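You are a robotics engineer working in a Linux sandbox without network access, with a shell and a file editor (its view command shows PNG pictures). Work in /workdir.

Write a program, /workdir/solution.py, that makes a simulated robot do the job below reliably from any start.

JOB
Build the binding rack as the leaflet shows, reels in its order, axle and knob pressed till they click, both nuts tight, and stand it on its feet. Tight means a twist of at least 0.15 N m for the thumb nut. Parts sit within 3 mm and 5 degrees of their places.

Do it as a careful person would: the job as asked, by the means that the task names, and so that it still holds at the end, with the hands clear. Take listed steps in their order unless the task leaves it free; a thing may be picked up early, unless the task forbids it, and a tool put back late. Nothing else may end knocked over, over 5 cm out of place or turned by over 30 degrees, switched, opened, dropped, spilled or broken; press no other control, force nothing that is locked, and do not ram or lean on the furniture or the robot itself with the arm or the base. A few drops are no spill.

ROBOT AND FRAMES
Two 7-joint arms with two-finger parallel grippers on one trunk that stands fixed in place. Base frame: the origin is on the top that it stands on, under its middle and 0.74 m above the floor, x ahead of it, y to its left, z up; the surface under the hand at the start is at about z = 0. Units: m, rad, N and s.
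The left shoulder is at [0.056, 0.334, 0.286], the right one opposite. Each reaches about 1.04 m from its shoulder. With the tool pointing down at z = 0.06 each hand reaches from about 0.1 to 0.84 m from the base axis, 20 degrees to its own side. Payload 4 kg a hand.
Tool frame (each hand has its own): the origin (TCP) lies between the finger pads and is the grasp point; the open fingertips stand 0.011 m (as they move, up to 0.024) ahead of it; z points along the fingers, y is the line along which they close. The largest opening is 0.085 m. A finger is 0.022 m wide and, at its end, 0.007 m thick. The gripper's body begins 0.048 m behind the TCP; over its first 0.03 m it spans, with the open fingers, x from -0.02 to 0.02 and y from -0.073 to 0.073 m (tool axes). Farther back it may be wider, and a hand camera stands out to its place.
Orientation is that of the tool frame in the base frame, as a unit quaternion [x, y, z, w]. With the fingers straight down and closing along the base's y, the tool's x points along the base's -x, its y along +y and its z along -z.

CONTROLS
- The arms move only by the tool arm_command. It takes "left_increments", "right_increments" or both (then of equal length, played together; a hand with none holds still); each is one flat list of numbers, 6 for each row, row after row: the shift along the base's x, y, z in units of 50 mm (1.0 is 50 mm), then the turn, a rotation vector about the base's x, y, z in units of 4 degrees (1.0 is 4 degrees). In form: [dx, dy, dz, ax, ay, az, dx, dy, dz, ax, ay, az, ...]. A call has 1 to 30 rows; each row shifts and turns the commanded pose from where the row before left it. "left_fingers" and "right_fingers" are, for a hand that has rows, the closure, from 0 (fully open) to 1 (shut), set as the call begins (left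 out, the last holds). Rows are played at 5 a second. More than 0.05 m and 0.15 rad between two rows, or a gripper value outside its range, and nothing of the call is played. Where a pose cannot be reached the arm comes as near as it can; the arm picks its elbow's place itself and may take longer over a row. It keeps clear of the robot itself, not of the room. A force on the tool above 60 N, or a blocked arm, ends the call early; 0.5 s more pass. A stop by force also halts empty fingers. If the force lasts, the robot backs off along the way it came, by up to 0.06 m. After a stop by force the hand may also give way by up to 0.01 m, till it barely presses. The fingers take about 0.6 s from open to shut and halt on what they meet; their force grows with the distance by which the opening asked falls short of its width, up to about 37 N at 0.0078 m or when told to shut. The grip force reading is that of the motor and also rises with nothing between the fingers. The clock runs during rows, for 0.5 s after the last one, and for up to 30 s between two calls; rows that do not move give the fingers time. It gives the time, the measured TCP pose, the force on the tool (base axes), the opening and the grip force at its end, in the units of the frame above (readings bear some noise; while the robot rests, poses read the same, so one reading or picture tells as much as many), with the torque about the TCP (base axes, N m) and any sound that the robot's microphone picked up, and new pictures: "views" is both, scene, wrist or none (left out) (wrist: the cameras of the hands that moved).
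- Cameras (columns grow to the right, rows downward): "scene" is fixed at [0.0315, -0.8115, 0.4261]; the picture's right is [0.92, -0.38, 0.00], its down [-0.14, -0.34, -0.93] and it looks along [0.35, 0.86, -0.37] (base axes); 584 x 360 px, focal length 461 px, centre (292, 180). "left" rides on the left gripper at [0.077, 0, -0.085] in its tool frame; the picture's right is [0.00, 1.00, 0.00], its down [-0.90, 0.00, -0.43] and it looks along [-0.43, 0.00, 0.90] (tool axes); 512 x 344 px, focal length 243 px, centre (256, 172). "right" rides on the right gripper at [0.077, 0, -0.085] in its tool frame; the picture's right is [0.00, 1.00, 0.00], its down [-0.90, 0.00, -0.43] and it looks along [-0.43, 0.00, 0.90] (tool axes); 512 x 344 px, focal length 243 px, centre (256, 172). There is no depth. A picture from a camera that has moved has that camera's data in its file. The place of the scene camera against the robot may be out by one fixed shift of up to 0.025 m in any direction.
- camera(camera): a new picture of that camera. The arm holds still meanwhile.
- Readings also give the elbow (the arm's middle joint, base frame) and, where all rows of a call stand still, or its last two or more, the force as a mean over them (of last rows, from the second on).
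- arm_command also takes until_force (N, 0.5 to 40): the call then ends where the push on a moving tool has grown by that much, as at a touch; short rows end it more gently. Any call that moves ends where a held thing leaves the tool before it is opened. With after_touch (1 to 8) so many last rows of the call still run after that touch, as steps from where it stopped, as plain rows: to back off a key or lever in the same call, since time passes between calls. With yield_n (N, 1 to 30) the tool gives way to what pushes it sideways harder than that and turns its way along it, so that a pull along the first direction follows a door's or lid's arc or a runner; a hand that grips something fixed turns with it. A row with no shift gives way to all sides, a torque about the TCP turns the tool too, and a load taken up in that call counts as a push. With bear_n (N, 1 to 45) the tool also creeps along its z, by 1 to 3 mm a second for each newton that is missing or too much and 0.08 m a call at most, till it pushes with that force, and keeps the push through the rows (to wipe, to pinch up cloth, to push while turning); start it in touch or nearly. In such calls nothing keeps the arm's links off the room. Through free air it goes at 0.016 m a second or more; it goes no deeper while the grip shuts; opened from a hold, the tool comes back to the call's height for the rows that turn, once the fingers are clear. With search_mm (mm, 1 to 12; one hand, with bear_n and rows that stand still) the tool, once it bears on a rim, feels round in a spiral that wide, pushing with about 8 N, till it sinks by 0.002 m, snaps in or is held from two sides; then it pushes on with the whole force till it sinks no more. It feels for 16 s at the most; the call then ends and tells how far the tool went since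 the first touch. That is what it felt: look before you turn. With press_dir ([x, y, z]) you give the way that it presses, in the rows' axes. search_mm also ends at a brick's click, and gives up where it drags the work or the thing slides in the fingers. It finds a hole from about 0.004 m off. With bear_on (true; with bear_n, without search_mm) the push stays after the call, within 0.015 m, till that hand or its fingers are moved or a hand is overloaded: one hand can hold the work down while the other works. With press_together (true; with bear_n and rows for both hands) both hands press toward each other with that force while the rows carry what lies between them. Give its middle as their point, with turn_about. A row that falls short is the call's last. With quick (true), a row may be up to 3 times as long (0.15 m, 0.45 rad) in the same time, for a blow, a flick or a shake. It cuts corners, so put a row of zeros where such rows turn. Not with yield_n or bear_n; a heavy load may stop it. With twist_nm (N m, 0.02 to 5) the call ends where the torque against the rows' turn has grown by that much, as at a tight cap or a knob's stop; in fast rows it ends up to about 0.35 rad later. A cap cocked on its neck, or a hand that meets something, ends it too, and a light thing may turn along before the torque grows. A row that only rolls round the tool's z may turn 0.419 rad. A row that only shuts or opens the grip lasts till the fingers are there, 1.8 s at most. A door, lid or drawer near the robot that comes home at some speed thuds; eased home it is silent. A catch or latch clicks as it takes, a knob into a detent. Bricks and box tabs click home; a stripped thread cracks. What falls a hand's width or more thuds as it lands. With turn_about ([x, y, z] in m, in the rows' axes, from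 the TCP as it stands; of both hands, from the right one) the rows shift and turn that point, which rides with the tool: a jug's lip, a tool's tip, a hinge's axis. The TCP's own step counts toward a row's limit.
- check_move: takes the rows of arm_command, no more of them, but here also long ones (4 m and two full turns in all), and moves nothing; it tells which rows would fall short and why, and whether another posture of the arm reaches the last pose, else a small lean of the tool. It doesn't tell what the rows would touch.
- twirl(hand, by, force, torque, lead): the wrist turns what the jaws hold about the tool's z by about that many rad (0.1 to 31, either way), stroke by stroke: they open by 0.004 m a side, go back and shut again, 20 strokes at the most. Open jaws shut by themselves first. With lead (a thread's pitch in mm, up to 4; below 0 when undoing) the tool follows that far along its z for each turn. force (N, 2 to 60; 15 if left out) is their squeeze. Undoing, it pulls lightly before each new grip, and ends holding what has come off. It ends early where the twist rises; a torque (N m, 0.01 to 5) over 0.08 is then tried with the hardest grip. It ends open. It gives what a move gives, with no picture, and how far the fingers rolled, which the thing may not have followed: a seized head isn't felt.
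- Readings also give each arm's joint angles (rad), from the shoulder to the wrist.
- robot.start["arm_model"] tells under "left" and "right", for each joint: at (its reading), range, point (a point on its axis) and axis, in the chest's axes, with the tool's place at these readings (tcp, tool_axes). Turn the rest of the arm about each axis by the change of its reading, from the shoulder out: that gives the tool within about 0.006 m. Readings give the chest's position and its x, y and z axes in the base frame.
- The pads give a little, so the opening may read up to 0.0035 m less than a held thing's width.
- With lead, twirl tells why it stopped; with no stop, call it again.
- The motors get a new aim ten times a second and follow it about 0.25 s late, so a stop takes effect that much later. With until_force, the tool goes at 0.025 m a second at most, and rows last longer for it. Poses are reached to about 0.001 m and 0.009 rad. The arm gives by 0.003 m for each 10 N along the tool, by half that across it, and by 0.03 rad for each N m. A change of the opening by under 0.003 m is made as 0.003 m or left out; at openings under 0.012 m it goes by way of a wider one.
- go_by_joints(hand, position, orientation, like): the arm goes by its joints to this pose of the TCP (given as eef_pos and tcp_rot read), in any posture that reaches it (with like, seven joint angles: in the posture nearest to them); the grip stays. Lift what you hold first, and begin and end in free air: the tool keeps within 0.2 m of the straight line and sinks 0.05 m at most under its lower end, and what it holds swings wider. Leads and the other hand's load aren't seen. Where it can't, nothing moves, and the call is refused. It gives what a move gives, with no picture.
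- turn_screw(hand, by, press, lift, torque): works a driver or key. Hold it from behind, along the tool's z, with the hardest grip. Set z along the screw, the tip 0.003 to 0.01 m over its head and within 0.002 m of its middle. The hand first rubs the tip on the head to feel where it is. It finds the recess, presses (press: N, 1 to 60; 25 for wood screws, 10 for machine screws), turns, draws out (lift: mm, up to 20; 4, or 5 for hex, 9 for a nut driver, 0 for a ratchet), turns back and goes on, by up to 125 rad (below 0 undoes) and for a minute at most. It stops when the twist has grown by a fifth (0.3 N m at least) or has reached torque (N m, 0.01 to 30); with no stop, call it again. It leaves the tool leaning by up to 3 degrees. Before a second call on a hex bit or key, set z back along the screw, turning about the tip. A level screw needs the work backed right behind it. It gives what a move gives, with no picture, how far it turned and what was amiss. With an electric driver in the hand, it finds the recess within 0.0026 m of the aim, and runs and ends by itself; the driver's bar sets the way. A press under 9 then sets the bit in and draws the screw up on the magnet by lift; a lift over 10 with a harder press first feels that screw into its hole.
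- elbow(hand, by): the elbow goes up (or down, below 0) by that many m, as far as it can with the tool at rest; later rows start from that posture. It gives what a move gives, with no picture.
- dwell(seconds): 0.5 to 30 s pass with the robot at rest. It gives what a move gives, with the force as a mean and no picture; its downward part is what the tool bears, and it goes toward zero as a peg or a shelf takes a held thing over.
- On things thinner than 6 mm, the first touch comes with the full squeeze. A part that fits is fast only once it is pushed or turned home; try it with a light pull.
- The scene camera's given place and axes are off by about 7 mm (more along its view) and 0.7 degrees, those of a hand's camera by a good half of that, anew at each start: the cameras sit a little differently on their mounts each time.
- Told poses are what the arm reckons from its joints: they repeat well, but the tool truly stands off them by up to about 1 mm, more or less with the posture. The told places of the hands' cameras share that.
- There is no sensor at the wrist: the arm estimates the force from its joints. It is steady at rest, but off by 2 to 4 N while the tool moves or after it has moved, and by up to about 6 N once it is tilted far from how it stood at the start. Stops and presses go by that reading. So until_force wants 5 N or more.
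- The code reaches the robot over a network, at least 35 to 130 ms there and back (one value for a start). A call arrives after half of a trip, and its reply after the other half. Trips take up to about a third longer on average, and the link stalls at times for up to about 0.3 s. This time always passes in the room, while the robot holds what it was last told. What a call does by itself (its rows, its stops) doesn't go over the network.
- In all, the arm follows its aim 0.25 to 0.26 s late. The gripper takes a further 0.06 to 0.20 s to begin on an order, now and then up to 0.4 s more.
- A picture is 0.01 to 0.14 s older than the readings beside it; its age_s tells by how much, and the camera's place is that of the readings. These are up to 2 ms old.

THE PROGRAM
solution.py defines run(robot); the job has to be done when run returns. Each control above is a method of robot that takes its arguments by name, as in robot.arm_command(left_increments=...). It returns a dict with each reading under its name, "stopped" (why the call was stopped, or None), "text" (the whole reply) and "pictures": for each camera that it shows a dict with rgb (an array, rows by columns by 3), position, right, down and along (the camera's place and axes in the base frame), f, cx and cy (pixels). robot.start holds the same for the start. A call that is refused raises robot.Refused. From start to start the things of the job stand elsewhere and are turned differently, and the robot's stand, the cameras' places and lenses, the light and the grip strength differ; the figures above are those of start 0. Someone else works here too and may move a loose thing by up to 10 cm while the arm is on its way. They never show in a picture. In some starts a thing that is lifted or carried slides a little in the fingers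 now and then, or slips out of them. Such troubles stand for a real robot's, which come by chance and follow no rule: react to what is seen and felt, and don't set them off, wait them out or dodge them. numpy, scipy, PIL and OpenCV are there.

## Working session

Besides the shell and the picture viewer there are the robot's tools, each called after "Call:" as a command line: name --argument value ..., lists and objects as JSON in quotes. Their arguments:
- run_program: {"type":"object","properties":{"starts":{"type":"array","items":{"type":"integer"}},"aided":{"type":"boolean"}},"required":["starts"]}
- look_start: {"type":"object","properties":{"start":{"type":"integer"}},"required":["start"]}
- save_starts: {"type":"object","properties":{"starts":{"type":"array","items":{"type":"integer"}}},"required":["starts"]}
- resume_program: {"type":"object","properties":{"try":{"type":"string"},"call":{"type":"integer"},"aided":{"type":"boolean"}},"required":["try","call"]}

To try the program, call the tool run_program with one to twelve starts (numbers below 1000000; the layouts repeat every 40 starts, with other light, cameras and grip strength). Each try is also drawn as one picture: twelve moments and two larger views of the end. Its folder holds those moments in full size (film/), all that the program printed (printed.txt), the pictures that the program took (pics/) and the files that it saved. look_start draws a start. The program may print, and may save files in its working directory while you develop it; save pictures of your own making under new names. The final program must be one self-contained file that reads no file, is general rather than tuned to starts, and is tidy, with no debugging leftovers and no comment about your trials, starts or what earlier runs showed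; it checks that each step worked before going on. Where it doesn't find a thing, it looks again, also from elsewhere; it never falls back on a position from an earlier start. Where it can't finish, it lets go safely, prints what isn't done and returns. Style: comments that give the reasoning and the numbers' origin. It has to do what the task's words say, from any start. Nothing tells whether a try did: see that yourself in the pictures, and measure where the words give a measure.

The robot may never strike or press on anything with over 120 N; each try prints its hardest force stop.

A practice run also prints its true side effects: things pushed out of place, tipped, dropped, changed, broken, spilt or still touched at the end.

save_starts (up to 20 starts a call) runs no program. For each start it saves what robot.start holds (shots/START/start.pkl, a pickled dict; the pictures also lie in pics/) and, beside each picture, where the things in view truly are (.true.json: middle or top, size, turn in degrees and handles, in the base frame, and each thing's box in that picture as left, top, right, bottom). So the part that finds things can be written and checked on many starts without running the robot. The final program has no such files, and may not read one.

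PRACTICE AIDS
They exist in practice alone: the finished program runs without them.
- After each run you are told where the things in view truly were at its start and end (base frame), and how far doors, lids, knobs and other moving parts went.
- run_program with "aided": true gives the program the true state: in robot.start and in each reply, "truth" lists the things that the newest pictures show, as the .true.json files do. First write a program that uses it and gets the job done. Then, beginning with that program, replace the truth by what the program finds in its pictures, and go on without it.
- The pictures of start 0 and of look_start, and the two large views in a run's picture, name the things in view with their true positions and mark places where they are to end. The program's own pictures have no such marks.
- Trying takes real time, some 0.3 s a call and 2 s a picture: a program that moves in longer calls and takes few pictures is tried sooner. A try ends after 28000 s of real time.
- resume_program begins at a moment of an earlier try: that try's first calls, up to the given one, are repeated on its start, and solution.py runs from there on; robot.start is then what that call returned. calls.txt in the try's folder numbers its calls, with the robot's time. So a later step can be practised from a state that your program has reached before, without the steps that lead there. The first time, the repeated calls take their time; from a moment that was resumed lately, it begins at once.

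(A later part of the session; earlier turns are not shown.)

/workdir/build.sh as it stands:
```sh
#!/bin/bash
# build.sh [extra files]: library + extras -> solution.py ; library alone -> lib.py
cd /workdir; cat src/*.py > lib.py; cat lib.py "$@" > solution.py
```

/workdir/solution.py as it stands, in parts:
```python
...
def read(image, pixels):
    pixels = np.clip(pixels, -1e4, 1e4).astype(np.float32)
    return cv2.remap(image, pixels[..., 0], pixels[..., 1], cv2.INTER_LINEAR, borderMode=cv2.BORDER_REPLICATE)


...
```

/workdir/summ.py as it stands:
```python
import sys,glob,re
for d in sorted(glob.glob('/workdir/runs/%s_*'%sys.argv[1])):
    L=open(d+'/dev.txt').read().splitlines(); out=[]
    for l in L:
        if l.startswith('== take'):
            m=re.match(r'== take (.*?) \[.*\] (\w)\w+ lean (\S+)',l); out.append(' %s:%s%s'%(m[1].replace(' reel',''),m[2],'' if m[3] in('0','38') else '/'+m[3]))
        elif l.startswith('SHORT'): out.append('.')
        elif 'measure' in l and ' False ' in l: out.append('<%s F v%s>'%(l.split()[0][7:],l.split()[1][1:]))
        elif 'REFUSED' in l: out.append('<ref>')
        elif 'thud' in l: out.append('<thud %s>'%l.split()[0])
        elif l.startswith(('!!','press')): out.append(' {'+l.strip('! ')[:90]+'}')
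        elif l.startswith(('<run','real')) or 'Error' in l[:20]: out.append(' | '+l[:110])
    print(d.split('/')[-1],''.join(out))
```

View /workdir/tmp/a.png

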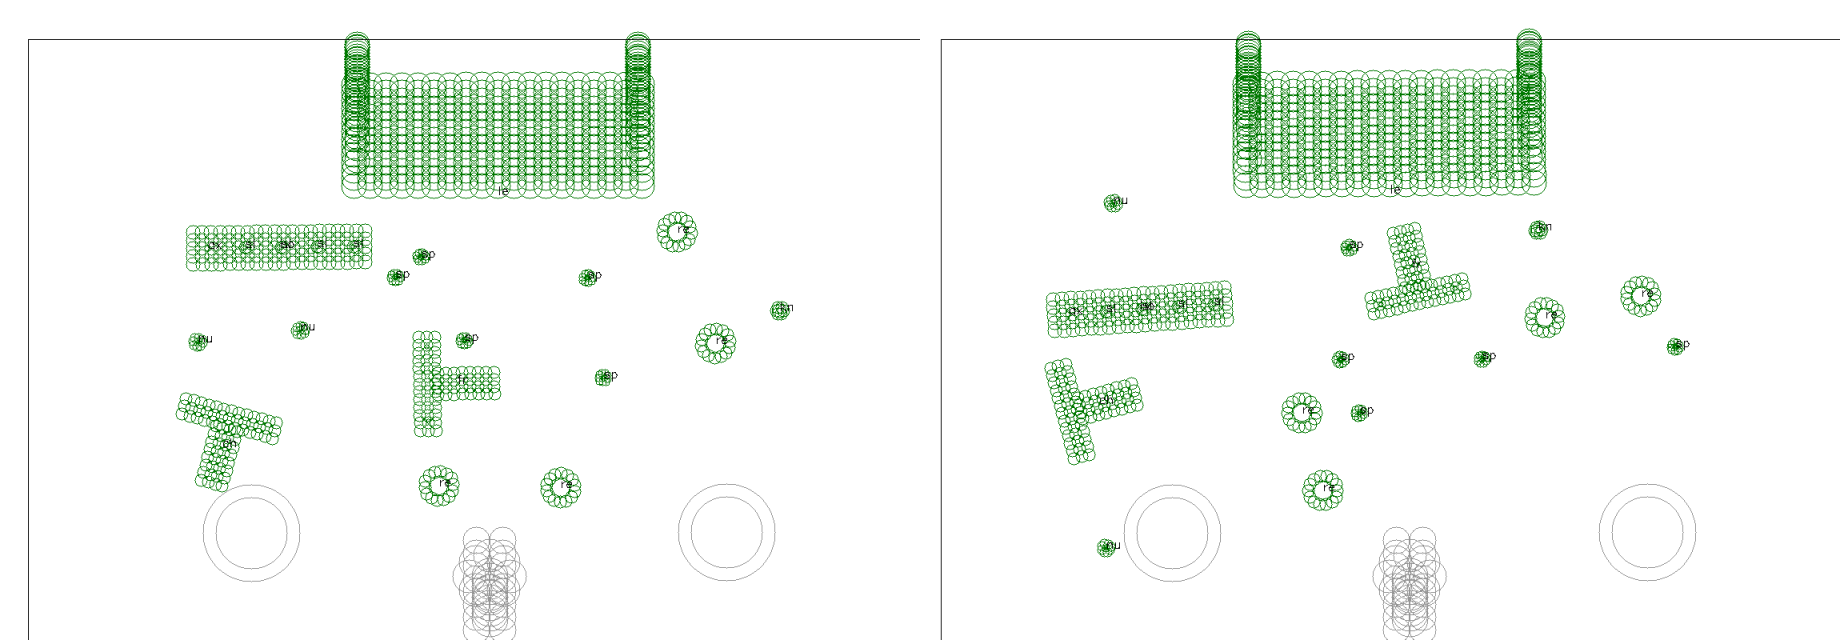

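```bash
cd /workdir && for d in runs/*; do if [ -f $d/dev.txt ]; then echo $d $(grep -c . $d/calls.txt) $(tail -1 $d/dev.txt | cut -c1-60); fi; done | column -c 200; nproc; free -g
```

```text
2
               total        used        free      shared  buff/cache   available
Mem:               3           0           3           0           0           3
Swap:              0           0           0bash: column: command not found
```

```bash
cd /workdir && for d in runs/*; do if [ -f $d/dev.txt ]; then echo $d $(grep -c . $d/calls.txt) $(grep -o ' t[0-9]* r[0-9]*' $d/dev.txt | tail -1) $(tail -1 $d/dev.txt | cut -c1-40); fi; done | tail -42
```

```text
runs/009_start0 24 real 46 s, cpu 2 s
runs/009_start10 25 real 40 s, cpu 2 s
runs/010_start1 24 real 46 s, cpu 2 s
runs/010_start12 24 real 41 s, cpu 2 s
runs/010_start13 26 real 42 s, cpu 2 s
runs/010_start14 24 real 38 s, cpu 2 s
runs/010_start17 25 real 40 s, cpu 2 s
runs/010_start2 24 real 45 s, cpu 2 s
runs/010_start22 25 real 41 s, cpu 2 s
runs/010_start3 24 real 38 s, cpu 2 s
runs/010_start4 24 real 38 s, cpu 2 s
runs/010_start6 24 real 39 s, cpu 2 s
runs/010_start7 24 real 45 s, cpu 2 s
runs/010_start9 24 real 39 s, cpu 2 s
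runs/011_start0 52 real 100 s, cpu 7 s
runs/012_start0 69 rest [258.8 65.1 247.9] [257.7934 6
runs/013_start0 131 real 210 s, cpu 1 s
runs/014_start0 76 real 53 s, cpu 0 s
runs/015_start0 136 real 242 s, cpu 9 s
runs/016_start0 336 real 580 s, cpu 5 s
runs/017_start0 423 real 843 s, cpu 16 s
runs/017_start1 363 real 770 s, cpu 14 s
runs/017_start14 64 real 108 s, cpu 7 s
runs/017_start2 559 real 1220 s, cpu 18 s
runs/017_start3 209 real 343 s, cpu 9 s
runs/017_start4 94 real 157 s, cpu 8 s
runs/018_start2 580 real 1332 s, cpu 3 s
runs/019_start2 632 real 824 s, cpu 3 s
runs/020_start2 629 t956 r1094 real 1109 s, cpu 1 s
runs/021_start2 781 t1052 r1545 real 1546 s, cpu 2 s
runs/022_start2 624
runs/023_start2 991 t1378 r4318 real 4318 s, cpu 13 s
runs/024_start2 714 t967 r451 real 452 s, cpu 8 s
```

```bash
cd /workdir && for d in runs/010_* runs/017_*; do echo $d $(stat -c '%y' $d/start.pkl $d/dev.txt $d/calls.txt $d/pics/$(ls $d/pics | head -1) 2>/dev/null | cut -c12-19); done; ls runs/017_start2 | head -20
```

```text
runs/010_start1 03:54:19 03:55:05 00:00:00 00:00:00
runs/010_start12 03:54:07 03:54:48 00:00:00 00:00:00
runs/010_start13 03:53:58 03:54:40 00:00:00 00:00:00
runs/010_start14 03:53:58 03:54:37 00:00:00 00:00:00
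runs/010_start17 03:53:58 03:54:38 00:00:00 00:00:00
runs/010_start2 03:53:58 03:54:43 00:00:00 00:00:00
runs/010_start22 03:54:07 03:54:48 00:00:00 00:00:00
runs/010_start3 03:54:08 03:54:46 00:00:00 00:00:00
runs/010_start4 03:54:19 03:54:57 00:00:00 00:00:00
runs/010_start6 03:54:19 03:54:58 00:00:00 00:00:00
runs/010_start7 03:54:08 03:54:53 00:00:00 00:00:00
runs/010_start9 03:54:19 03:54:58 00:00:00 00:00:00
runs/017_start0 06:40:47 06:54:50 00:00:00 00:00:00
runs/017_start1 06:40:48 06:53:38 00:00:00 00:00:00
runs/017_start14 06:40:35 06:42:22 00:00:00 00:00:00
runs/017_start2 06:40:35 07:00:55 00:00:00 00:00:00
runs/017_start3 06:40:35 06:46:17 00:00:00 00:00:00
runs/017_start4 06:40:34 06:43:12 00:00:00 00:00:00
calls.txt
ck_102.pkl
ck_117.pkl
ck_135.pkl
ck_154.pkl
ck_171.pkl
ck_185.pkl
ck_204.pkl
ck_218.pkl
ck_234.pkl
ck_24.pkl
ck_248.pkl
ck_266.pkl
ck_281.pkl
ck_316.pkl
ck_330.pkl
ck_348.pkl
ck_367.pkl
ck_384.pkl
ck_39.pkl
```

```bash
cd /workdir && ./build.sh exp/dev.py && python -c "import ast;ast.parse(open('solution.py').read())"
```

```text
(no output)
```

Call:
run_program --starts '[1,3,4,5,6,7,8,9,10,11,12,14]' --aided true

```text
start 1: the program ran to its end; ended at 1455 s after 824 calls; force stops 0; side effects: none; picture: runs/025_start1/film.png
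truly, at the start (base frame, m): rack frame middle [0.339, 0.13, 0.107], turned -173.0 degrees; spacer ring middle [-0.019, -0.086, 0.005], turned -150.0 degrees; binding reel middle [0.269, -0.019, 0.015], turned 72.0 degrees; spacer ring middle [0.183, 0.129, 0.005], turned -135.0 degrees; binding reel middle [0.29, -0.21, 0.015], turned -77.0 degrees; spacer ring middle [0.077, 0.03, 0.005], turned -149.0 degrees; binding reel middle [0.041, -0.227, 0.015], turned -158.0 degrees; spacer ring middle [0.07, -0.156, 0.005], turned -63.0 degrees; binding reel middle [0.155, -0.185, 0.015], turned 110.0 degrees; spacer ring middle [0.366, -0.025, 0.005], turned -150.0 degrees; rail sleeve middle [0.349, 0.419, 0.06], turned -107.0 degrees; rail sleeve middle [0.334, 0.372, 0.06], turned -107.0 degrees; rail sleeve middle [0.319, 0.324, 0.06], turned -107.0 degrees; rail sleeve middle [0.304, 0.276, 0.06], turned -107.0 degrees; end cheek middle [0.173, 0.616, 0.007], turned 167.0 degrees; reel axle middle [0.365, 0.47, 0.11], turned -107.0 degrees
truly, at the end (base frame, m): rack frame middle [0.204, -0.015, 0.059], turned -45.0 degrees; spacer ring middle [0.15, -0.069, 0.092], turned -45.0 degrees; binding reel middle [0.25, 0.032, 0.091], turned 135.0 degrees; spacer ring middle [0.264, 0.046, 0.091], turned -45.0 degrees; binding reel middle [0.222, 0.003, 0.092], turned -44.0 degrees; spacer ring middle [0.179, -0.04, 0.092], turned -45.0 degrees; binding reel middle [0.193, -0.026, 0.092], turned 135.0 degrees; spacer ring middle [0.208, -0.011, 0.092], turned -45.0 degrees; binding reel middle [0.165, -0.054, 0.092], turned 135.0 degrees; spacer ring middle [0.236, 0.017, 0.091], turned -45.0 degrees; rail sleeve middle [0.202, 0.058, 0.019], turned -43.0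 degrees; rail sleeve middle [0.275, -0.016, 0.018], turned -44.0 degrees; rail sleeve middle [0.14, -0.004, 0.019], turned -45.0 degrees; rail sleeve middle [0.214, -0.078, 0.019], turned -43.0 degrees; end cheek middle [0.142, -0.077, 0.059], turned -45.0 degrees; thumb nut middle [0.095, -0.05, 0.019], turned -45.0 degrees
Mishap: the purple reel is no longer where it was
The rack is built and stands on its feet.

start 3: the program ran to its end; ended at 1586 s after 993 calls; force stops 0; side effects: none; picture: runs/025_start3/film.png
truly, at the start (base frame, m): rack frame middle [0.338, 0.154, 0.107], turned -8.0 degrees; spacer ring middle [0.453, 0.211, 0.005], turned 10.0 degrees; binding reel middle [0.117, -0.063, 0.015], turned -56.0 degrees; spacer ring middle [0.158, -0.254, 0.005], turned -127.0 degrees; binding reel middle [0.342, -0.231, 0.015], turned 154.0 degrees; spacer ring middle [0.189, -0.084, 0.005], turned 37.0 degrees; binding reel middle [0.15, 0.146, 0.015], turned 64.0 degrees; spacer ring middle [0.374, -0.154, 0.005], turned 88.0 degrees; binding reel middle [0.41, -0.073, 0.015], turned -18.0 degrees; spacer ring middle [0.331, -0.063, 0.005], turned -5.0 degrees; rail sleeve middle [0.401, 0.434, 0.06], turned -84.0 degrees; rail sleeve middle [0.407, 0.384, 0.06], turned -84.0 degrees; rail sleeve middle [0.412, 0.334, 0.06], turned -84.0 degrees; rail sleeve middle [0.417, 0.285, 0.06], turned -84.0 degrees; end cheek middle [0.222, 0.339, 0.007], turned 180.0 degrees; reel axle middle [0.396, 0.486, 0.11], turned -84.0 degrees
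truly, at the end (base frame, m): rack frame middle [0.308, 0.002, 0.059], turned -12.0 degrees; spacer ring middle [0.292, -0.073, 0.091], turned -12.0 degrees; binding reel middle [0.322, 0.065, 0.092], turned -12.0 degrees; spacer ring middle [0.3, -0.033, 0.091], turned 168.0 degrees; binding reel middle [0.313, 0.026, 0.092], turned 168.0 degrees; binding reel middle [0.304, -0.014, 0.091], turned 168.0 degrees; spacer ring middle [0.308, 0.006, 0.092], turned -13.0 degrees; binding reel middle [0.296, -0.053, 0.091], turned -12.0 degrees; spacer ring middle [0.317, 0.046, 0.092], turned -12.0 degrees; rail sleeve middle [0.351, -0.046, 0.018], turned 167.0 degrees; rail sleeve middle [0.249, -0.024, 0.018], turned 168.0 degrees; rail sleeve middle [0.37, 0.039, 0.018], turned 168.0 degrees; rail sleeve middle [0.268, 0.061, 0.017], turned 168.0 degrees; end cheek middle [0.289, -0.084, 0.059], turned -12.0 degrees; thumb nut middle [0.337, -0.109, 0.019], turned -12.0 degrees; thumb nut middle [0.236, -0.086, 0.018], turned 167.0 degrees
Mishap: the spacer is no longer where it was
Mishap: the red reel slipped out of the left hand
Mishap: the spacer slipped out of the left hand
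Mishap: the cheek slipped out of the left hand
The rack is built and stands on its feet.

start 4: the program ran to its end; ended at 618 s after 367 calls; force stops 0; side effects: none; picture: runs/025_start4/film.png
truly, at the start (base frame, m): rack frame middle [0.374, 0.139, 0.107], turned -10.0 degrees; spacer ring middle [0.101, -0.006, 0.005], turned -163.0 degrees; binding reel middle [0.287, -0.273, 0.015], turned 171.0 degrees; spacer ring middle [0.114, -0.15, 0.005], turned -57.0 degrees; binding reel middle [0.458, -0.226, 0.015], turned 46.0 degrees; spacer ring middle [0.215, 0.043, 0.005], turned 111.0 degrees; binding reel middle [0.149, 0.091, 0.015], turned 10.0 degrees; spacer ring middle [0.331, -0.339, 0.005], turned -90.0 degrees; binding reel middle [0.316, -0.138, 0.015], turned 55.0 degrees; spacer ring middle [0.447, -0.053, 0.005], turned -73.0 degrees; rail sleeve middle [0.514, 0.441, 0.06], turned -97.0 degrees; rail sleeve middle [0.509, 0.392, 0.06], turned -97.0 degrees; rail sleeve middle [0.503, 0.342, 0.06], turned -97.0 degrees; rail sleeve middle [0.497, 0.292, 0.06], turned -97.0 degrees; end cheek middle [0.183, 0.456, 0.007], turned 85.0 degrees; reel axle middle [0.521, 0.494, 0.11], turned -97.0 degrees
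truly, at the end (base frame, m): rack frame middle [0.24, 0.198, 0.107], turned 0.0 degrees; binding reel middle [0.24, 0.231, 0.042], turned -143.0 degrees; spacer ring middle [0.498, 0.211, 0.011], turned -53.0 degrees; binding reel middle [0.24, 0.231, 0.082], turned -97.0 degrees; binding reel middle [0.24, 0.231, 0.122], turned 100.0 degrees; spacer ring middle [0.24, 0.231, 0.142], turned -120.0 degrees; binding reel middle [0.24, 0.232, 0.162], turned 75.0 degrees; spacer ring middle [0.24, 0.231, 0.062], turned 124.0 degrees; rail sleeve middle [0.514, 0.441, 0.06], turned -97.0 degrees; rail sleeve middle [0.509, 0.392, 0.06], turned -97.0 degrees; rail sleeve middle [0.503, 0.342, 0.06], turned -97.0 degrees; rail sleeve middle [0.497, 0.292, 0.06], turned -97.0 degrees; end cheek middle [0.183, 0.456, 0.007], turned 85.0 degrees; reel axle middle [0.24, 0.231, 0.108], turned -142.0 degrees; thumb nut middle [0.426, 0.488, 0.007], turned -171.0 degrees; thumb nut middle [0.332, 0.277, 0.007], turned -77.0 degrees
Mishap: the spacer slipped out of the left hand
Mishap: the purple reel slipped out of the left hand
Mishap: the right arm found no way back
Mishap: the right arm found no way back
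Mishap: the right arm found no way back
Mishap: the right arm found no way back
Mishap: the right arm found no way back
Mishap: the right arm found no way back
Mishap: the right arm found no way back
Mishap: the right arm found no way back
Stopped: that did not get better with more tries. Not done: spacer, sleeve, sleeve, sleeve, sleeve, cheek, nut, nut, knob, standing the rack up

start 5: the program ran to its end; ended at 1547 s after 938 calls; force stops 0; side effects: none; picture: runs/025_start5/film.png
truly, at the start (base frame, m): rack frame middle [0.293, -0.08, 0.107], turned -180.0 degrees; spacer ring middle [0.315, -0.192, 0.005], turned -72.0 degrees; binding reel middle [0.359, -0.405, 0.015], turned 13.0 degrees; spacer ring middle [0.402, -0.093, 0.005], turned -153.0 degrees; binding reel middle [0.217, -0.397, 0.015], turned 131.0 degrees; spacer ring middle [0.284, -0.315, 0.005], turned -153.0 degrees; binding reel middle [0.153, -0.281, 0.015], turned -83.0 degrees; spacer ring middle [0.273, -0.246, 0.005], turned -163.0 degrees; binding reel middle [0.385, -0.224, 0.015], turned 21.0 degrees; spacer ring middle [0.301, -0.526, 0.005], turned 168.0 degrees; rail sleeve middle [0.442, 0.262, 0.06], turned -96.0 degrees; rail sleeve middle [0.437, 0.212, 0.06], turned -96.0 degrees; rail sleeve middle [0.431, 0.163, 0.06], turned -96.0 degrees; rail sleeve middle [0.426, 0.113, 0.06], turned -96.0 degrees; end cheek middle [0.126, 0.188, 0.007], turned -155.0 degrees; reel axle middle [0.447, 0.315, 0.11], turned -96.0 degrees
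truly, at the end (base frame, m): rack frame middle [0.24, 0.064, 0.059], turned -179.0 degrees; binding reel middle [0.241, -0.002, 0.092], turned 1.0 degrees; binding reel middle [0.241, 0.04, 0.092], turned -179.0 degrees; binding reel middle [0.24, 0.08, 0.091], turned -179.0 degrees; binding reel middle [0.239, 0.12, 0.091], turned 1.0 degrees; rail sleeve middle [0.187, 0.1, 0.018], turned -179.0 degrees; rail sleeve middle [0.292, 0.102, 0.018], turned -179.0 degrees; rail sleeve middle [0.188, 0.013, 0.019], turned -179.0 degrees; rail sleeve middle [0.293, 0.015, 0.018], turned 1.0 degrees; end cheek middle [0.239, 0.152, 0.059], turned -179.0 degrees; reel axle middle [0.24, 0.065, 0.092], turned -179.0 degrees; thumb nut middle [0.186, 0.164, 0.019], turned 1.0 degrees; thumb nut middle [0.29, 0.166, 0.018], turned -179.0 degrees; axle knob middle [0.239, 0.17, 0.092], turned -179.0 degrees
Mishap: the sleeve does not go onto its place
Mishap: the sleeve does not go onto its place
Mishap: the frame is no longer where it was
The rack is built and stands on its feet.

start 6: the program ran to its end; ended at 1428 s after 825 calls; force stops 0; side effects: none; picture: runs/025_start6/film.png
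truly, at the start (base frame, m): rack frame middle [0.196, 0.331, 0.107], turned 3.0 degrees; spacer ring middle [0.221, -0.211, 0.005], turned -129.0 degrees; spacer ring middle [0.386, 0.173, 0.005], turned -102.0 degrees; binding reel middle [0.394, -0.18, 0.015], turned 154.0 degrees; spacer ring middle [0.287, 0.078, 0.005], turned -64.0 degrees; binding reel middle [0.233, -0.123, 0.015], turned -48.0 degrees; spacer ring middle [0.403, -0.343, 0.005], turned -131.0 degrees; binding reel middle [0.395, 0.019, 0.015], turned 11.0 degrees; spacer ring middle [0.202, 0.018, 0.005], turned 125.0 degrees; rail sleeve middle [0.414, 0.455, 0.06], turned -88.0 degrees; rail sleeve middle [0.416, 0.405, 0.06], turned -88.0 degrees; rail sleeve middle [0.417, 0.355, 0.06], turned -88.0 degrees; rail sleeve middle [0.418, 0.305, 0.06], turned -88.0 degrees; end cheek middle [0.194, 0.14, 0.007], turned -90.0 degrees; reel axle middle [0.413, 0.508, 0.11], turned -88.0 degrees; thumb nut middle [0.495, 0.297, 0.007], turned 153.0 degrees
truly, at the end (base frame, m): rack frame middle [0.269, 0.136, 0.059], turned -5.0 degrees; spacer ring middle [0.265, 0.101, 0.091], turned 175.0 degrees; binding reel middle [0.275, 0.201, 0.092], turned -5.0 degrees; binding reel middle [0.271, 0.16, 0.091], turned 174.0 degrees; spacer ring middle [0.273, 0.181, 0.091], turned -5.0 degrees; binding reel middle [0.267, 0.12, 0.091], turned -5.0 degrees; spacer ring middle [0.262, 0.061, 0.091], turned 175.0 degrees; binding reel middle [0.264, 0.081, 0.091], turned -5.0 degrees; spacer ring middle [0.269, 0.14, 0.091], turned 175.0 degrees; rail sleeve middle [0.317, 0.094, 0.018], turned 175.0 degrees; rail sleeve middle [0.213, 0.104, 0.018], turned 175.0 degrees; rail sleeve middle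 [0.326, 0.181, 0.018], turned 175.0 degrees; rail sleeve middle [0.222, 0.191, 0.018], turned 175.0 degrees; end cheek middle [0.26, 0.049, 0.059], turned -5.0 degrees; thumb nut middle [0.207, 0.04, 0.018], turned 175.0 degrees; thumb nut middle [0.311, 0.03, 0.018], turned 175.0 degrees
The rack is built and stands on its feet.

start 7: the program ran to its end; ended at 1791 s after 1069 calls; force stops 0; side effects: none; picture: runs/025_start7/film.png
truly, at the start (base frame, m): rack frame middle [0.259, 0.052, 0.107], turned -90.0 degrees; spacer ring middle [0.324, -0.22, 0.005], turned 36.0 degrees; binding reel middle [0.301, -0.317, 0.015], turned -42.0 degrees; spacer ring middle [0.125, 0.079, 0.005], turned -39.0 degrees; binding reel middle [0.245, -0.09, 0.015], turned -67.0 degrees; spacer ring middle [0.303, 0.227, 0.005], turned -177.0 degrees; binding reel middle [0.094, 0.006, 0.015], turned -71.0 degrees; spacer ring middle [0.032, -0.106, 0.005], turned 134.0 degrees; binding reel middle [0.121, -0.21, 0.015], turned -54.0 degrees; spacer ring middle [0.39, -0.014, 0.005], turned -7.0 degrees; rail sleeve middle [0.4, 0.366, 0.06], turned -77.0 degrees; rail sleeve middle [0.411, 0.317, 0.06], turned -77.0 degrees; rail sleeve middle [0.422, 0.268, 0.06], turned -77.0 degrees; rail sleeve middle [0.433, 0.219, 0.06], turned -77.0 degrees; end cheek middle [0.184, 0.458, 0.007], turned 92.0 degrees; reel axle middle [0.388, 0.417, 0.11], turned -77.0 degrees
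truly, at the end (base frame, m): rack frame middle [0.208, -0.019, 0.059], turned -44.0 degrees; spacer ring middle [0.268, 0.042, 0.092], turned 136.0 degrees; binding reel middle [0.253, 0.028, 0.092], turned -44.0 degrees; spacer ring middle [0.155, -0.074, 0.092], turned -44.0 degrees; binding reel middle [0.226, -0.001, 0.092], turned -44.0 degrees; spacer ring middle [0.211, -0.016, 0.092], turned -44.0 degrees; binding reel middle [0.197, -0.031, 0.092], turned 136.0 degrees; spacer ring middle [0.183, -0.045, 0.092], turned -44.0 degrees; binding reel middle [0.168, -0.059, 0.092], turned -44.0 degrees; spacer ring middle [0.239, 0.013, 0.092], turned 136.0 degrees; rail sleeve middle [0.206, 0.052, 0.018], turned 135.0 degrees; rail sleeve middle [0.28, -0.021, 0.018], turned 136.0 degrees; rail sleeve middle [0.219, -0.083, 0.018], turned -44.0 degrees; rail sleeve middle [0.144, -0.01, 0.018], turned -44.0 degrees; end cheek middle [0.146, -0.082, 0.059], turned -44.0 degrees; thumb nut middle [0.174, -0.128, 0.019], turned -44.0 degrees
Mishap: the frame is no longer where it was
Mishap: the frame is no longer where it was
Mishap: the frame is no longer where it was
Mishap: the frame is no longer where it was
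Mishap: the frame is no longer where it was
Mishap: the nut sticks before it is down
The rack is built and stands on its feet.

start 8: the program ran to its end; ended at 1537 s after 916 calls; force stops 0; side effects: none; picture: runs/025_start8/film.png
truly, at the start (base frame, m): rack frame middle [0.266, 0.158, 0.107], turned 26.0 degrees; spacer ring middle [0.403, 0.218, 0.005], turned 127.0 degrees; binding reel middle [0.374, -0.188, 0.015], turned 164.0 degrees; spacer ring middle [0.283, 0.007, 0.005], turned -178.0 degrees; binding reel middle [0.333, -0.318, 0.015], turned -140.0 degrees; spacer ring middle [0.223, 0.041, 0.005], turned 94.0 degrees; binding reel middle [0.09, -0.217, 0.015], turned 108.0 degrees; spacer ring middle [0.227, -0.01, 0.005], turned 66.0 degrees; binding reel middle [0.43, -0.281, 0.015], turned -37.0 degrees; spacer ring middle [0.283, -0.096, 0.005], turned -142.0 degrees; rail sleeve middle [0.426, 0.468, 0.06], turned -109.0 degrees; rail sleeve middle [0.41, 0.42, 0.06], turned -109.0 degrees; rail sleeve middle [0.394, 0.373, 0.06], turned -109.0 degrees; rail sleeve middle [0.378, 0.326, 0.06], turned -109.0 degrees; end cheek middle [0.218, 0.501, 0.007], turned -62.0 degrees; reel axle middle [0.443, 0.518, 0.11], turned -109.0 degrees
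truly, at the end (base frame, m): rack frame middle [0.332, 0.009, 0.059], turned 22.0 degrees; spacer ring middle [0.346, -0.025, 0.091], turned -158.0 degrees; binding reel middle [0.308, 0.069, 0.091], turned -158.0 degrees; spacer ring middle [0.315, 0.05, 0.091], turned -158.0 degrees; binding reel middle [0.323, 0.031, 0.091], turned -158.0 degrees; spacer ring middle [0.301, 0.088, 0.091], turned -158.0 degrees; binding reel middle [0.338, -0.006, 0.091], turned -158.0 degrees; spacer ring middle [0.331, 0.012, 0.091], turned -156.0 degrees; binding reel middle [0.353, -0.044, 0.091], turned -159.0 degrees; spacer ring middle [0.36, -0.062, 0.091], turned -158.0 degrees; rail sleeve middle [0.298, -0.045, 0.018], turned -158.0 degrees; rail sleeve middle [0.394, -0.007, 0.018], turned -158.0 degrees; rail sleeve middle [0.363, 0.074, 0.018], turned 22.0 degrees; rail sleeve middle [0.266, 0.036, 0.019], turned -158.0 degrees; end cheek middle [0.365, -0.073, 0.059], turned 22.0 degrees; reel axle middle [0.333, 0.008, 0.092], turned -158.0 degrees
Mishap: the teal reel is no longer where it was
Mishap: the nut sticks before it is down
The rack is built and stands on its feet.

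start 9: the program ran to its end; ended at 1529 s after 911 calls; force stops 0; side effects: none; picture: runs/025_start9/film.png
truly, at the start (base frame, m): rack frame middle [0.423, 0.102, 0.107], turned -91.0 degrees; spacer ring middle [0.428, -0.003, 0.005], turned 6.0 degrees; binding reel middle [0.236, 0.03, 0.015], turned 45.0 degrees; spacer ring middle [0.295, -0.081, 0.005], turned 148.0 degrees; binding reel middle [0.44, -0.267, 0.015], turned -110.0 degrees; spacer ring middle [0.158, -0.292, 0.005], turned 66.0 degrees; binding reel middle [0.279, -0.281, 0.015], turned -102.0 degrees; spacer ring middle [0.214, -0.208, 0.005], turned 97.0 degrees; binding reel middle [0.281, 0.173, 0.015], turned 34.0 degrees; spacer ring middle [0.341, -0.178, 0.005], turned 30.0 degrees; rail sleeve middle [0.446, 0.412, 0.06], turned -91.0 degrees; rail sleeve middle [0.445, 0.362, 0.06], turned -91.0 degrees; rail sleeve middle [0.445, 0.312, 0.06], turned -91.0 degrees; rail sleeve middle [0.444, 0.262, 0.06], turned -91.0 degrees; end cheek middle [0.638, 0.283, 0.007], turned -108.0 degrees; reel axle middle [0.446, 0.465, 0.11], turned -91.0 degrees
truly, at the end (base frame, m): rack frame middle [0.242, -0.067, 0.059], turned -45.0 degrees; spacer ring middle [0.303, -0.007, 0.091], turned 134.0 degrees; binding reel middle [0.289, -0.021, 0.091], turned 134.0 degrees; spacer ring middle [0.275, -0.035, 0.091], turned -45.0 degrees; binding reel middle [0.26, -0.05, 0.091], turned -45.0 degrees; spacer ring middle [0.188, -0.12, 0.091], turned -46.0 degrees; binding reel middle [0.231, -0.078, 0.091], turned -45.0 degrees; spacer ring middle [0.217, -0.092, 0.091], turned 135.0 degrees; binding reel middle [0.203, -0.106, 0.091], turned 135.0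 degrees; spacer ring middle [0.245, -0.064, 0.091], turned 135.0 degrees; rail sleeve middle [0.252, -0.13, 0.018], turned -45.0 degrees; rail sleeve middle [0.179, -0.055, 0.018], turned -45.0 degrees; rail sleeve middle [0.314, -0.068, 0.018], turned 134.0 degrees; rail sleeve middle [0.242, 0.005, 0.018], turned 134.0 degrees; end cheek middle [0.179, -0.128, 0.059], turned -45.0 degrees; reel axle middle [0.242, -0.067, 0.092], turned -45.0 degrees
Mishap: the spacer does not go onto its place
The rack is built and stands on its feet.

start 10: the program ran to its end; ended at 2814 s after 1304 calls; force stops 0; side effects: none; picture: runs/025_start10/film.png
truly, at the start (base frame, m): rack frame middle [0.196, -0.11, 0.107], turned 123.0 degrees; spacer ring middle [0.244, -0.238, 0.005], turned -74.0 degrees; binding reel middle [0.219, -0.415, 0.015], turned 129.0 degrees; spacer ring middle [0.319, -0.134, 0.005], turned 122.0 degrees; binding reel middle [0.466, -0.562, 0.015], turned -142.0 degrees; spacer ring middle [0.317, -0.294, 0.005], turned 143.0 degrees; binding reel middle [0.336, -0.502, 0.015], turned -161.0 degrees; spacer ring middle [0.345, -0.186, 0.005], turned -134.0 degrees; binding reel middle [0.214, -0.526, 0.015], turned -170.0 degrees; spacer ring middle [0.398, -0.264, 0.005], turned 29.0 degrees; rail sleeve middle [0.427, 0.21, 0.06], turned -110.0 degrees; rail sleeve middle [0.411, 0.163, 0.06], turned -110.0 degrees; rail sleeve middle [0.377, 0.069, 0.06], turned -110.0 degrees; end cheek middle [0.084, 0.174, 0.007], turned -74.0 degrees; reel axle middle [0.445, 0.26, 0.11], turned -110.0 degrees; thumb nut middle [0.523, 0.307, 0.007], turned 165.0 degrees
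truly, at the end (base frame, m): rack frame middle [0.199, -0.098, 0.107], turned 87.0 degrees; spacer ring middle [0.175, -0.21, 0.005], turned -72.0 degrees; binding reel middle [0.167, -0.096, 0.042], turned -156.0 degrees; spacer ring middle [0.166, -0.097, 0.062], turned 151.0 degrees; binding reel middle [0.167, -0.096, 0.082], turned -144.0 degrees; spacer ring middle [0.167, -0.096, 0.022], turned 171.0 degrees; binding reel middle [0.166, -0.096, 0.122], turned -103.0 degrees; spacer ring middle [0.345, -0.186, 0.005], turned -134.0 degrees; binding reel middle [0.214, -0.526, 0.015], turned -170.0 degrees; spacer ring middle [0.166, -0.097, 0.102], turned 36.0 degrees; rail sleeve middle [0.427, 0.21, 0.06], turned -109.0 degrees; rail sleeve middle [0.41, 0.163, 0.06], turned -109.0 degrees; rail sleeve middle [0.394, 0.116, 0.06], turned -109.0 degrees; rail sleeve middle [0.377, 0.069, 0.06], turned -109.0 degrees; end cheek middle [0.084, 0.174, 0.007], turned -74.0 degrees; reel axle middle [0.166, -0.096, 0.108], turned 178.0 degrees
Mishap: the fingers did not close on the spacer
Mishap: the spacer cannot be taken as its seat requires
Mishap: the spacer cannot be taken as its seat requires
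Mishap: the spacer cannot be taken as its seat requires
Mishap: the spacer cannot be taken as its seat requires
Mishap: the spacer cannot be taken as its seat requires
Mishap: the spacer cannot be taken as its seat requires
Mishap: the spacer cannot be taken as its seat requires
Mishap: the spacer cannot be taken as its seat requires
Stopped: that did not get better with more tries. Not done: spacer, reel, spacer, sleeve, sleeve, sleeve, sleeve, cheek, nut, nut, knob, standing the rack up

start 11: the program ran to its end; ended at 1491 s after 877 calls; force stops 0; side effects: none; picture: runs/025_start11/film.png
truly, at the start (base frame, m): rack frame middle [0.331, -0.036, 0.107], turned -64.0 degrees; spacer ring middle [0.209, 0.122, 0.005], turned 157.0 degrees; binding reel middle [0.165, -0.1, 0.015], turned -77.0 degrees; spacer ring middle [0.459, -0.026, 0.005], turned -63.0 degrees; binding reel middle [0.318, -0.365, 0.015], turned 114.0 degrees; spacer ring middle [0.32, -0.202, 0.005], turned 121.0 degrees; binding reel middle [0.245, -0.226, 0.015], turned 123.0 degrees; spacer ring middle [0.479, -0.298, 0.005], turned -170.0 degrees; binding reel middle [0.402, -0.224, 0.015], turned -9.0 degrees; spacer ring middle [0.176, -0.345, 0.005], turned 175.0 degrees; rail sleeve middle [0.538, 0.262, 0.06], turned -111.0 degrees; rail sleeve middle [0.52, 0.215, 0.06], turned -111.0 degrees; rail sleeve middle [0.501, 0.169, 0.06], turned -111.0 degrees; rail sleeve middle [0.483, 0.122, 0.06], turned -111.0 degrees; end cheek middle [0.329, 0.176, 0.007], turned -76.0 degrees; reel axle middle [0.557, 0.311, 0.11], turned -111.0 degrees
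truly, at the end (base frame, m): rack frame middle [0.202, -0.116, 0.059], turned -45.0 degrees; spacer ring middle [0.262, -0.055, 0.091], turned 135.0 degrees; binding reel middle [0.248, -0.07, 0.091], turned 135.0 degrees; spacer ring middle [0.148, -0.17, 0.091], turned -45.0 degrees; binding reel middle [0.219, -0.099, 0.091], turned 135.0 degrees; spacer ring middle [0.234, -0.084, 0.091], turned 135.0 degrees; binding reel middle [0.19, -0.127, 0.091], turned 135.0 degrees; spacer ring middle [0.176, -0.141, 0.091], turned -45.0 degrees; binding reel middle [0.162, -0.155, 0.091], turned -45.0 degrees; spacer ring middle [0.204, -0.113, 0.091], turned 135.0 degrees; rail sleeve middle [0.212, -0.179, 0.018], turned 135.0 degrees; rail sleeve middle [0.138, -0.105, 0.018], turned 138.0 degrees; rail sleeve middle [0.273, -0.117, 0.018], turned 135.0 degrees; rail sleeve middle [0.2, -0.044, 0.018], turned 135.0 degrees; end cheek middle [0.14, -0.178, 0.059], turned -45.0 degrees; reel axle middle [0.201, -0.116, 0.092], turned -15.0 degrees
Mishap: the fingers did not close on the spacer
The rack is built and stands on its feet.

start 12: the program ran to its end; ended at 1770 s after 1038 calls; force stops 0; side effects: none; picture: runs/025_start12/film.png
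truly, at the start (base frame, m): rack frame middle [0.393, 0.178, 0.107], turned -89.0 degrees; spacer ring middle [0.358, -0.056, 0.005], turned 55.0 degrees; binding reel middle [0.473, -0.214, 0.015], turned 78.0 degrees; spacer ring middle [0.293, -0.156, 0.005], turned 77.0 degrees; binding reel middle [0.112, -0.018, 0.015], turned -43.0 degrees; spacer ring middle [0.224, 0.068, 0.005], turned -85.0 degrees; binding reel middle [0.115, -0.175, 0.015], turned 29.0 degrees; spacer ring middle [0.493, 0.145, 0.005], turned 76.0 degrees; binding reel middle [0.221, 0.162, 0.015], turned -71.0 degrees; spacer ring middle [0.343, -0.268, 0.005], turned 26.0 degrees; rail sleeve middle [0.463, 0.504, 0.06], turned -64.0 degrees; rail sleeve middle [0.485, 0.46, 0.06], turned -64.0 degrees; rail sleeve middle [0.507, 0.415, 0.06], turned -64.0 degrees; rail sleeve middle [0.529, 0.37, 0.06], turned -64.0 degrees; end cheek middle [0.203, 0.302, 0.007], turned -177.0 degrees; reel axle middle [0.439, 0.552, 0.11], turned -64.0 degrees
truly, at the end (base frame, m): rack frame middle [0.245, -0.067, 0.059], turned -45.0 degrees; spacer ring middle [0.277, -0.035, 0.091], turned 135.0 degrees; binding reel middle [0.291, -0.021, 0.091], turned 135.0 degrees; spacer ring middle [0.249, -0.063, 0.091], turned 135.0 degrees; binding reel middle [0.263, -0.049, 0.091], turned -129.0 degrees; spacer ring middle [0.305, -0.007, 0.091], turned -47.0 degrees; binding reel middle [0.234, -0.079, 0.091], turned 136.0 degrees; spacer ring middle [0.191, -0.121, 0.09], turned 135.0 degrees; binding reel middle [0.205, -0.107, 0.09], turned 136.0 degrees; spacer ring middle [0.22, -0.093, 0.091], turned -46.0 degrees; rail sleeve middle [0.317, -0.068, 0.017], turned 135.0 degrees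; rail sleeve middle [0.256, -0.13, 0.017], turned -45.0 degrees; rail sleeve middle [0.182, -0.057, 0.017], turned -45.0 degrees; rail sleeve middle [0.244, 0.005, 0.017], turned 135.0 degrees; end cheek middle [0.183, -0.13, 0.059], turned -45.0 degrees; reel axle middle [0.245, -0.068, 0.092], turned -45.0 degrees
Mishap: the fingers did not close on the spacer
Mishap: the nut sticks before it is down
Mishap: the nut sticks before it is down
The rack is built and stands on its feet.

start 14: the program ran to its end; ended at 1351 s after 806 calls; force stops 0; side effects: none; picture: runs/025_start14/film.png
truly, at the start (base frame, m): rack frame middle [0.375, 0.231, 0.107], turned -5.0 degrees; spacer ring middle [0.341, -0.018, 0.005], turned 26.0 degrees; binding reel middle [0.324, -0.141, 0.015], turned -53.0 degrees; spacer ring middle [0.541, -0.241, 0.005], turned -53.0 degrees; binding reel middle [0.426, -0.291, 0.015], turned -92.0 degrees; spacer ring middle [0.231, 0.177, 0.005], turned 19.0 degrees; binding reel middle [0.348, 0.057, 0.015], turned -107.0 degrees; spacer ring middle [0.351, 0.133, 0.005], turned -75.0 degrees; binding reel middle [0.267, -0.305, 0.015], turned 63.0 degrees; spacer ring middle [0.475, -0.005, 0.005], turned 77.0 degrees; rail sleeve middle [0.393, 0.499, 0.06], turned -86.0 degrees; rail sleeve middle [0.396, 0.449, 0.06], turned -86.0 degrees; rail sleeve middle [0.4, 0.399, 0.06], turned -86.0 degrees; rail sleeve middle [0.403, 0.349, 0.06], turned -86.0 degrees; end cheek middle [0.167, 0.459, 0.007], turned -96.0 degrees; reel axle middle [0.389, 0.552, 0.11], turned -86.0 degrees
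truly, at the end (base frame, m): rack frame middle [0.244, 0.03, 0.059], turned -44.0 degrees; spacer ring middle [0.276, 0.063, 0.091], turned 136.0 degrees; binding reel middle [0.29, 0.077, 0.091], turned 136.0 degrees; spacer ring middle [0.191, -0.024, 0.091], turned -44.0 degrees; binding reel middle [0.261, 0.048, 0.091], turned 135.0 degrees; spacer ring middle [0.304, 0.091, 0.091], turned 136.0 degrees; binding reel middle [0.233, 0.019, 0.091], turned 136.0 degrees; spacer ring middle [0.219, 0.005, 0.091], turned -44.0 degrees; binding reel middle [0.205, -0.009, 0.091], turned 136.0 degrees; spacer ring middle [0.247, 0.033, 0.091], turned 135.0 degrees; rail sleeve middle [0.242, 0.102, 0.018], turned -44.0 degrees; rail sleeve middle [0.316, 0.03, 0.018], turned 136.0 degrees; rail sleeve middle [0.181, 0.04, 0.018], turned -44.0 degrees; rail sleeve middle [0.255, -0.032, 0.018], turned -44.0 degrees; end cheek middle [0.182, -0.032, 0.059], turned -44.0 degrees; reel axle middle [0.244, 0.03, 0.092], turned -44.0 degrees
The rack is built and stands on its feet.
```

```bash
cd /workdir && for d in runs/025_*; do echo $d $(tail -1 $d/dev.txt); done; python summ.py 025; ls runs/025_start7 | grep -v ck_; cat runs/025_start7/printed.txt | tail -30
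```

```text
runs/025_start1 real 5325 s, cpu 47 s
runs/025_start10 real 4916 s, cpu 2437 s
runs/025_start11 real 6458 s, cpu 43 s
runs/025_start12 real 9276 s, cpu 76 s
runs/025_start14 real 3994 s, cpu 44 s
runs/025_start3 real 6273 s, cpu 38 s
runs/025_start4 real 777 s, cpu 36 s
runs/025_start5 real 4747 s, cpu 48 s
runs/025_start6 real 5915 s, cpu 35 s
runs/025_start7 real 7925 s, cpu 68 s
runs/025_start8 real 6036 s, cpu 37 s
runs/025_start9 real 5152 s, cpu 43 s
025_start1  axle:l spacer:l red:l spacer:l yellow:r spacer:r teal:r spacer:r purple:r purple:r spacer:l/18 sleeve:l sleeve:l sleeve:l sleeve:l cheek:l nut:l nut:l knob:r | real 5325 s, cpu 47 s
025_start10  axle:l spacer:r spacer:r red:r spacer:r yellow:r spacer:r teal:r knob:r knob:l knob:l knob:l knob:l knob:l knob:l knob:l knob:l knob:l knob:l knob:l knob:l knob:l knob:l knob:l knob:l knob:l knob:l knob:l knob:l knob:l knob:l knob:l knob:l knob:l knob:l knob:l knob:l knob:l knob:l knob:l knob:l knob:l knob:l knob:l knob:l knob:l knob:l knob:l | real 4916 s, cpu 2437 s
025_start11  axle:l spacer:r spacer:l red:r spacer:r yellow:r spacer:r teal:r spacer:r purple:r spacer:r sleeve:l sleeve:l sleeve:l sleeve:l cheek:l nut:l nut:l knob:r | real 6458 s, cpu 43 s
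025_start12  axle:l spacer:l spacer:l red:r spacer:l yellow:l spacer:l teal:l spacer:r purple:l spacer:l sleeve:l sleeve:l sleeve:l sleeve:l cheek:l/25 nut:l nut:l knob:r | real 9276 s, cpu 76 s
025_start14  axle:l spacer:l red:l spacer:l yellow:l spacer:l teal:l spacer:l purple:r spacer:r sleeve:l sleeve:l sleeve:l sleeve:l cheek:l/25 nut:l nut:l knob:l | real 3994 s, cpu 44 s
025_start3  axle:l spacer:l spacer:l red:l red:l spacer:l yellow:l spacer:l teal:l spacer:l spacer:l purple:l spacer:l sleeve:l sleeve:l sleeve:l sleeve:l cheek:l/25 cheek:l/25 nut:l nut:l knob:l | real 6273 s, cpu 38 s
025_start4  axle:l spacer:l red:l spacer:l yellow:l spacer:l teal:l spacer:l<thud 250> spacer:r purple:l<thud 303> purple:l | real 777 s, cpu 36 s
025_start5  axle:l spacer:r red:r spacer:r yellow:r spacer:r teal:r spacer:r purple:r spacer:r sleeve:l sleeve:l sleeve:l sleeve:l sleeve:l cheek:r/25 nut:l nut:r knob:l | real 4747 s, cpu 48 s
025_start6  axle:l spacer:l red:l spacer:l yellow:l spacer:l teal:l spacer:l purple:l spacer:l sleeve:l sleeve:l sleeve:l sleeve:l cheek:l/25 nut:l nut:l knob:l | real 5915 s, cpu 35 s
025_start7  axle:l spacer:r red:r spacer:l yellow:l spacer:l teal:l/-60 spacer:l purple:r spacer:r sleeve:l sleeve:l sleeve:l sleeve:l cheek:l/25 nut:l nut:l knob:l | real 7925 s, cpu 68 s
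025_start8  axle:l spacer:l red:l spacer:l yellow:l spacer:l teal:l teal:l spacer:l purple:l spacer:l sleeve:l sleeve:l sleeve:l sleeve:l cheek:l/25 nut:l nut:l<ref><ref><ref> knob:l | real 6036 s, cpu 37 s
025_start9  axle:l spacer:l red:l spacer:l yellow:r spacer:r teal:r spacer:r purple:l spacer:r sleeve:l sleeve:l sleeve:l sleeve:l cheek:l nut:l nut:l knob:r | real 5152 s, cpu 43 s
calls.txt
dev.txt
film
film.png
pics
printed.txt
solution.py
start.pkl
views.pkl
Mishap: the frame is no longer where it was
Mishap: the frame is no longer where it was
Mishap: the frame is no longer where it was
Mishap: the frame is no longer where it was
Mishap: the frame is no longer where it was
Mishap: the nut sticks before it is down
The rack is built and stands on its feet.
```

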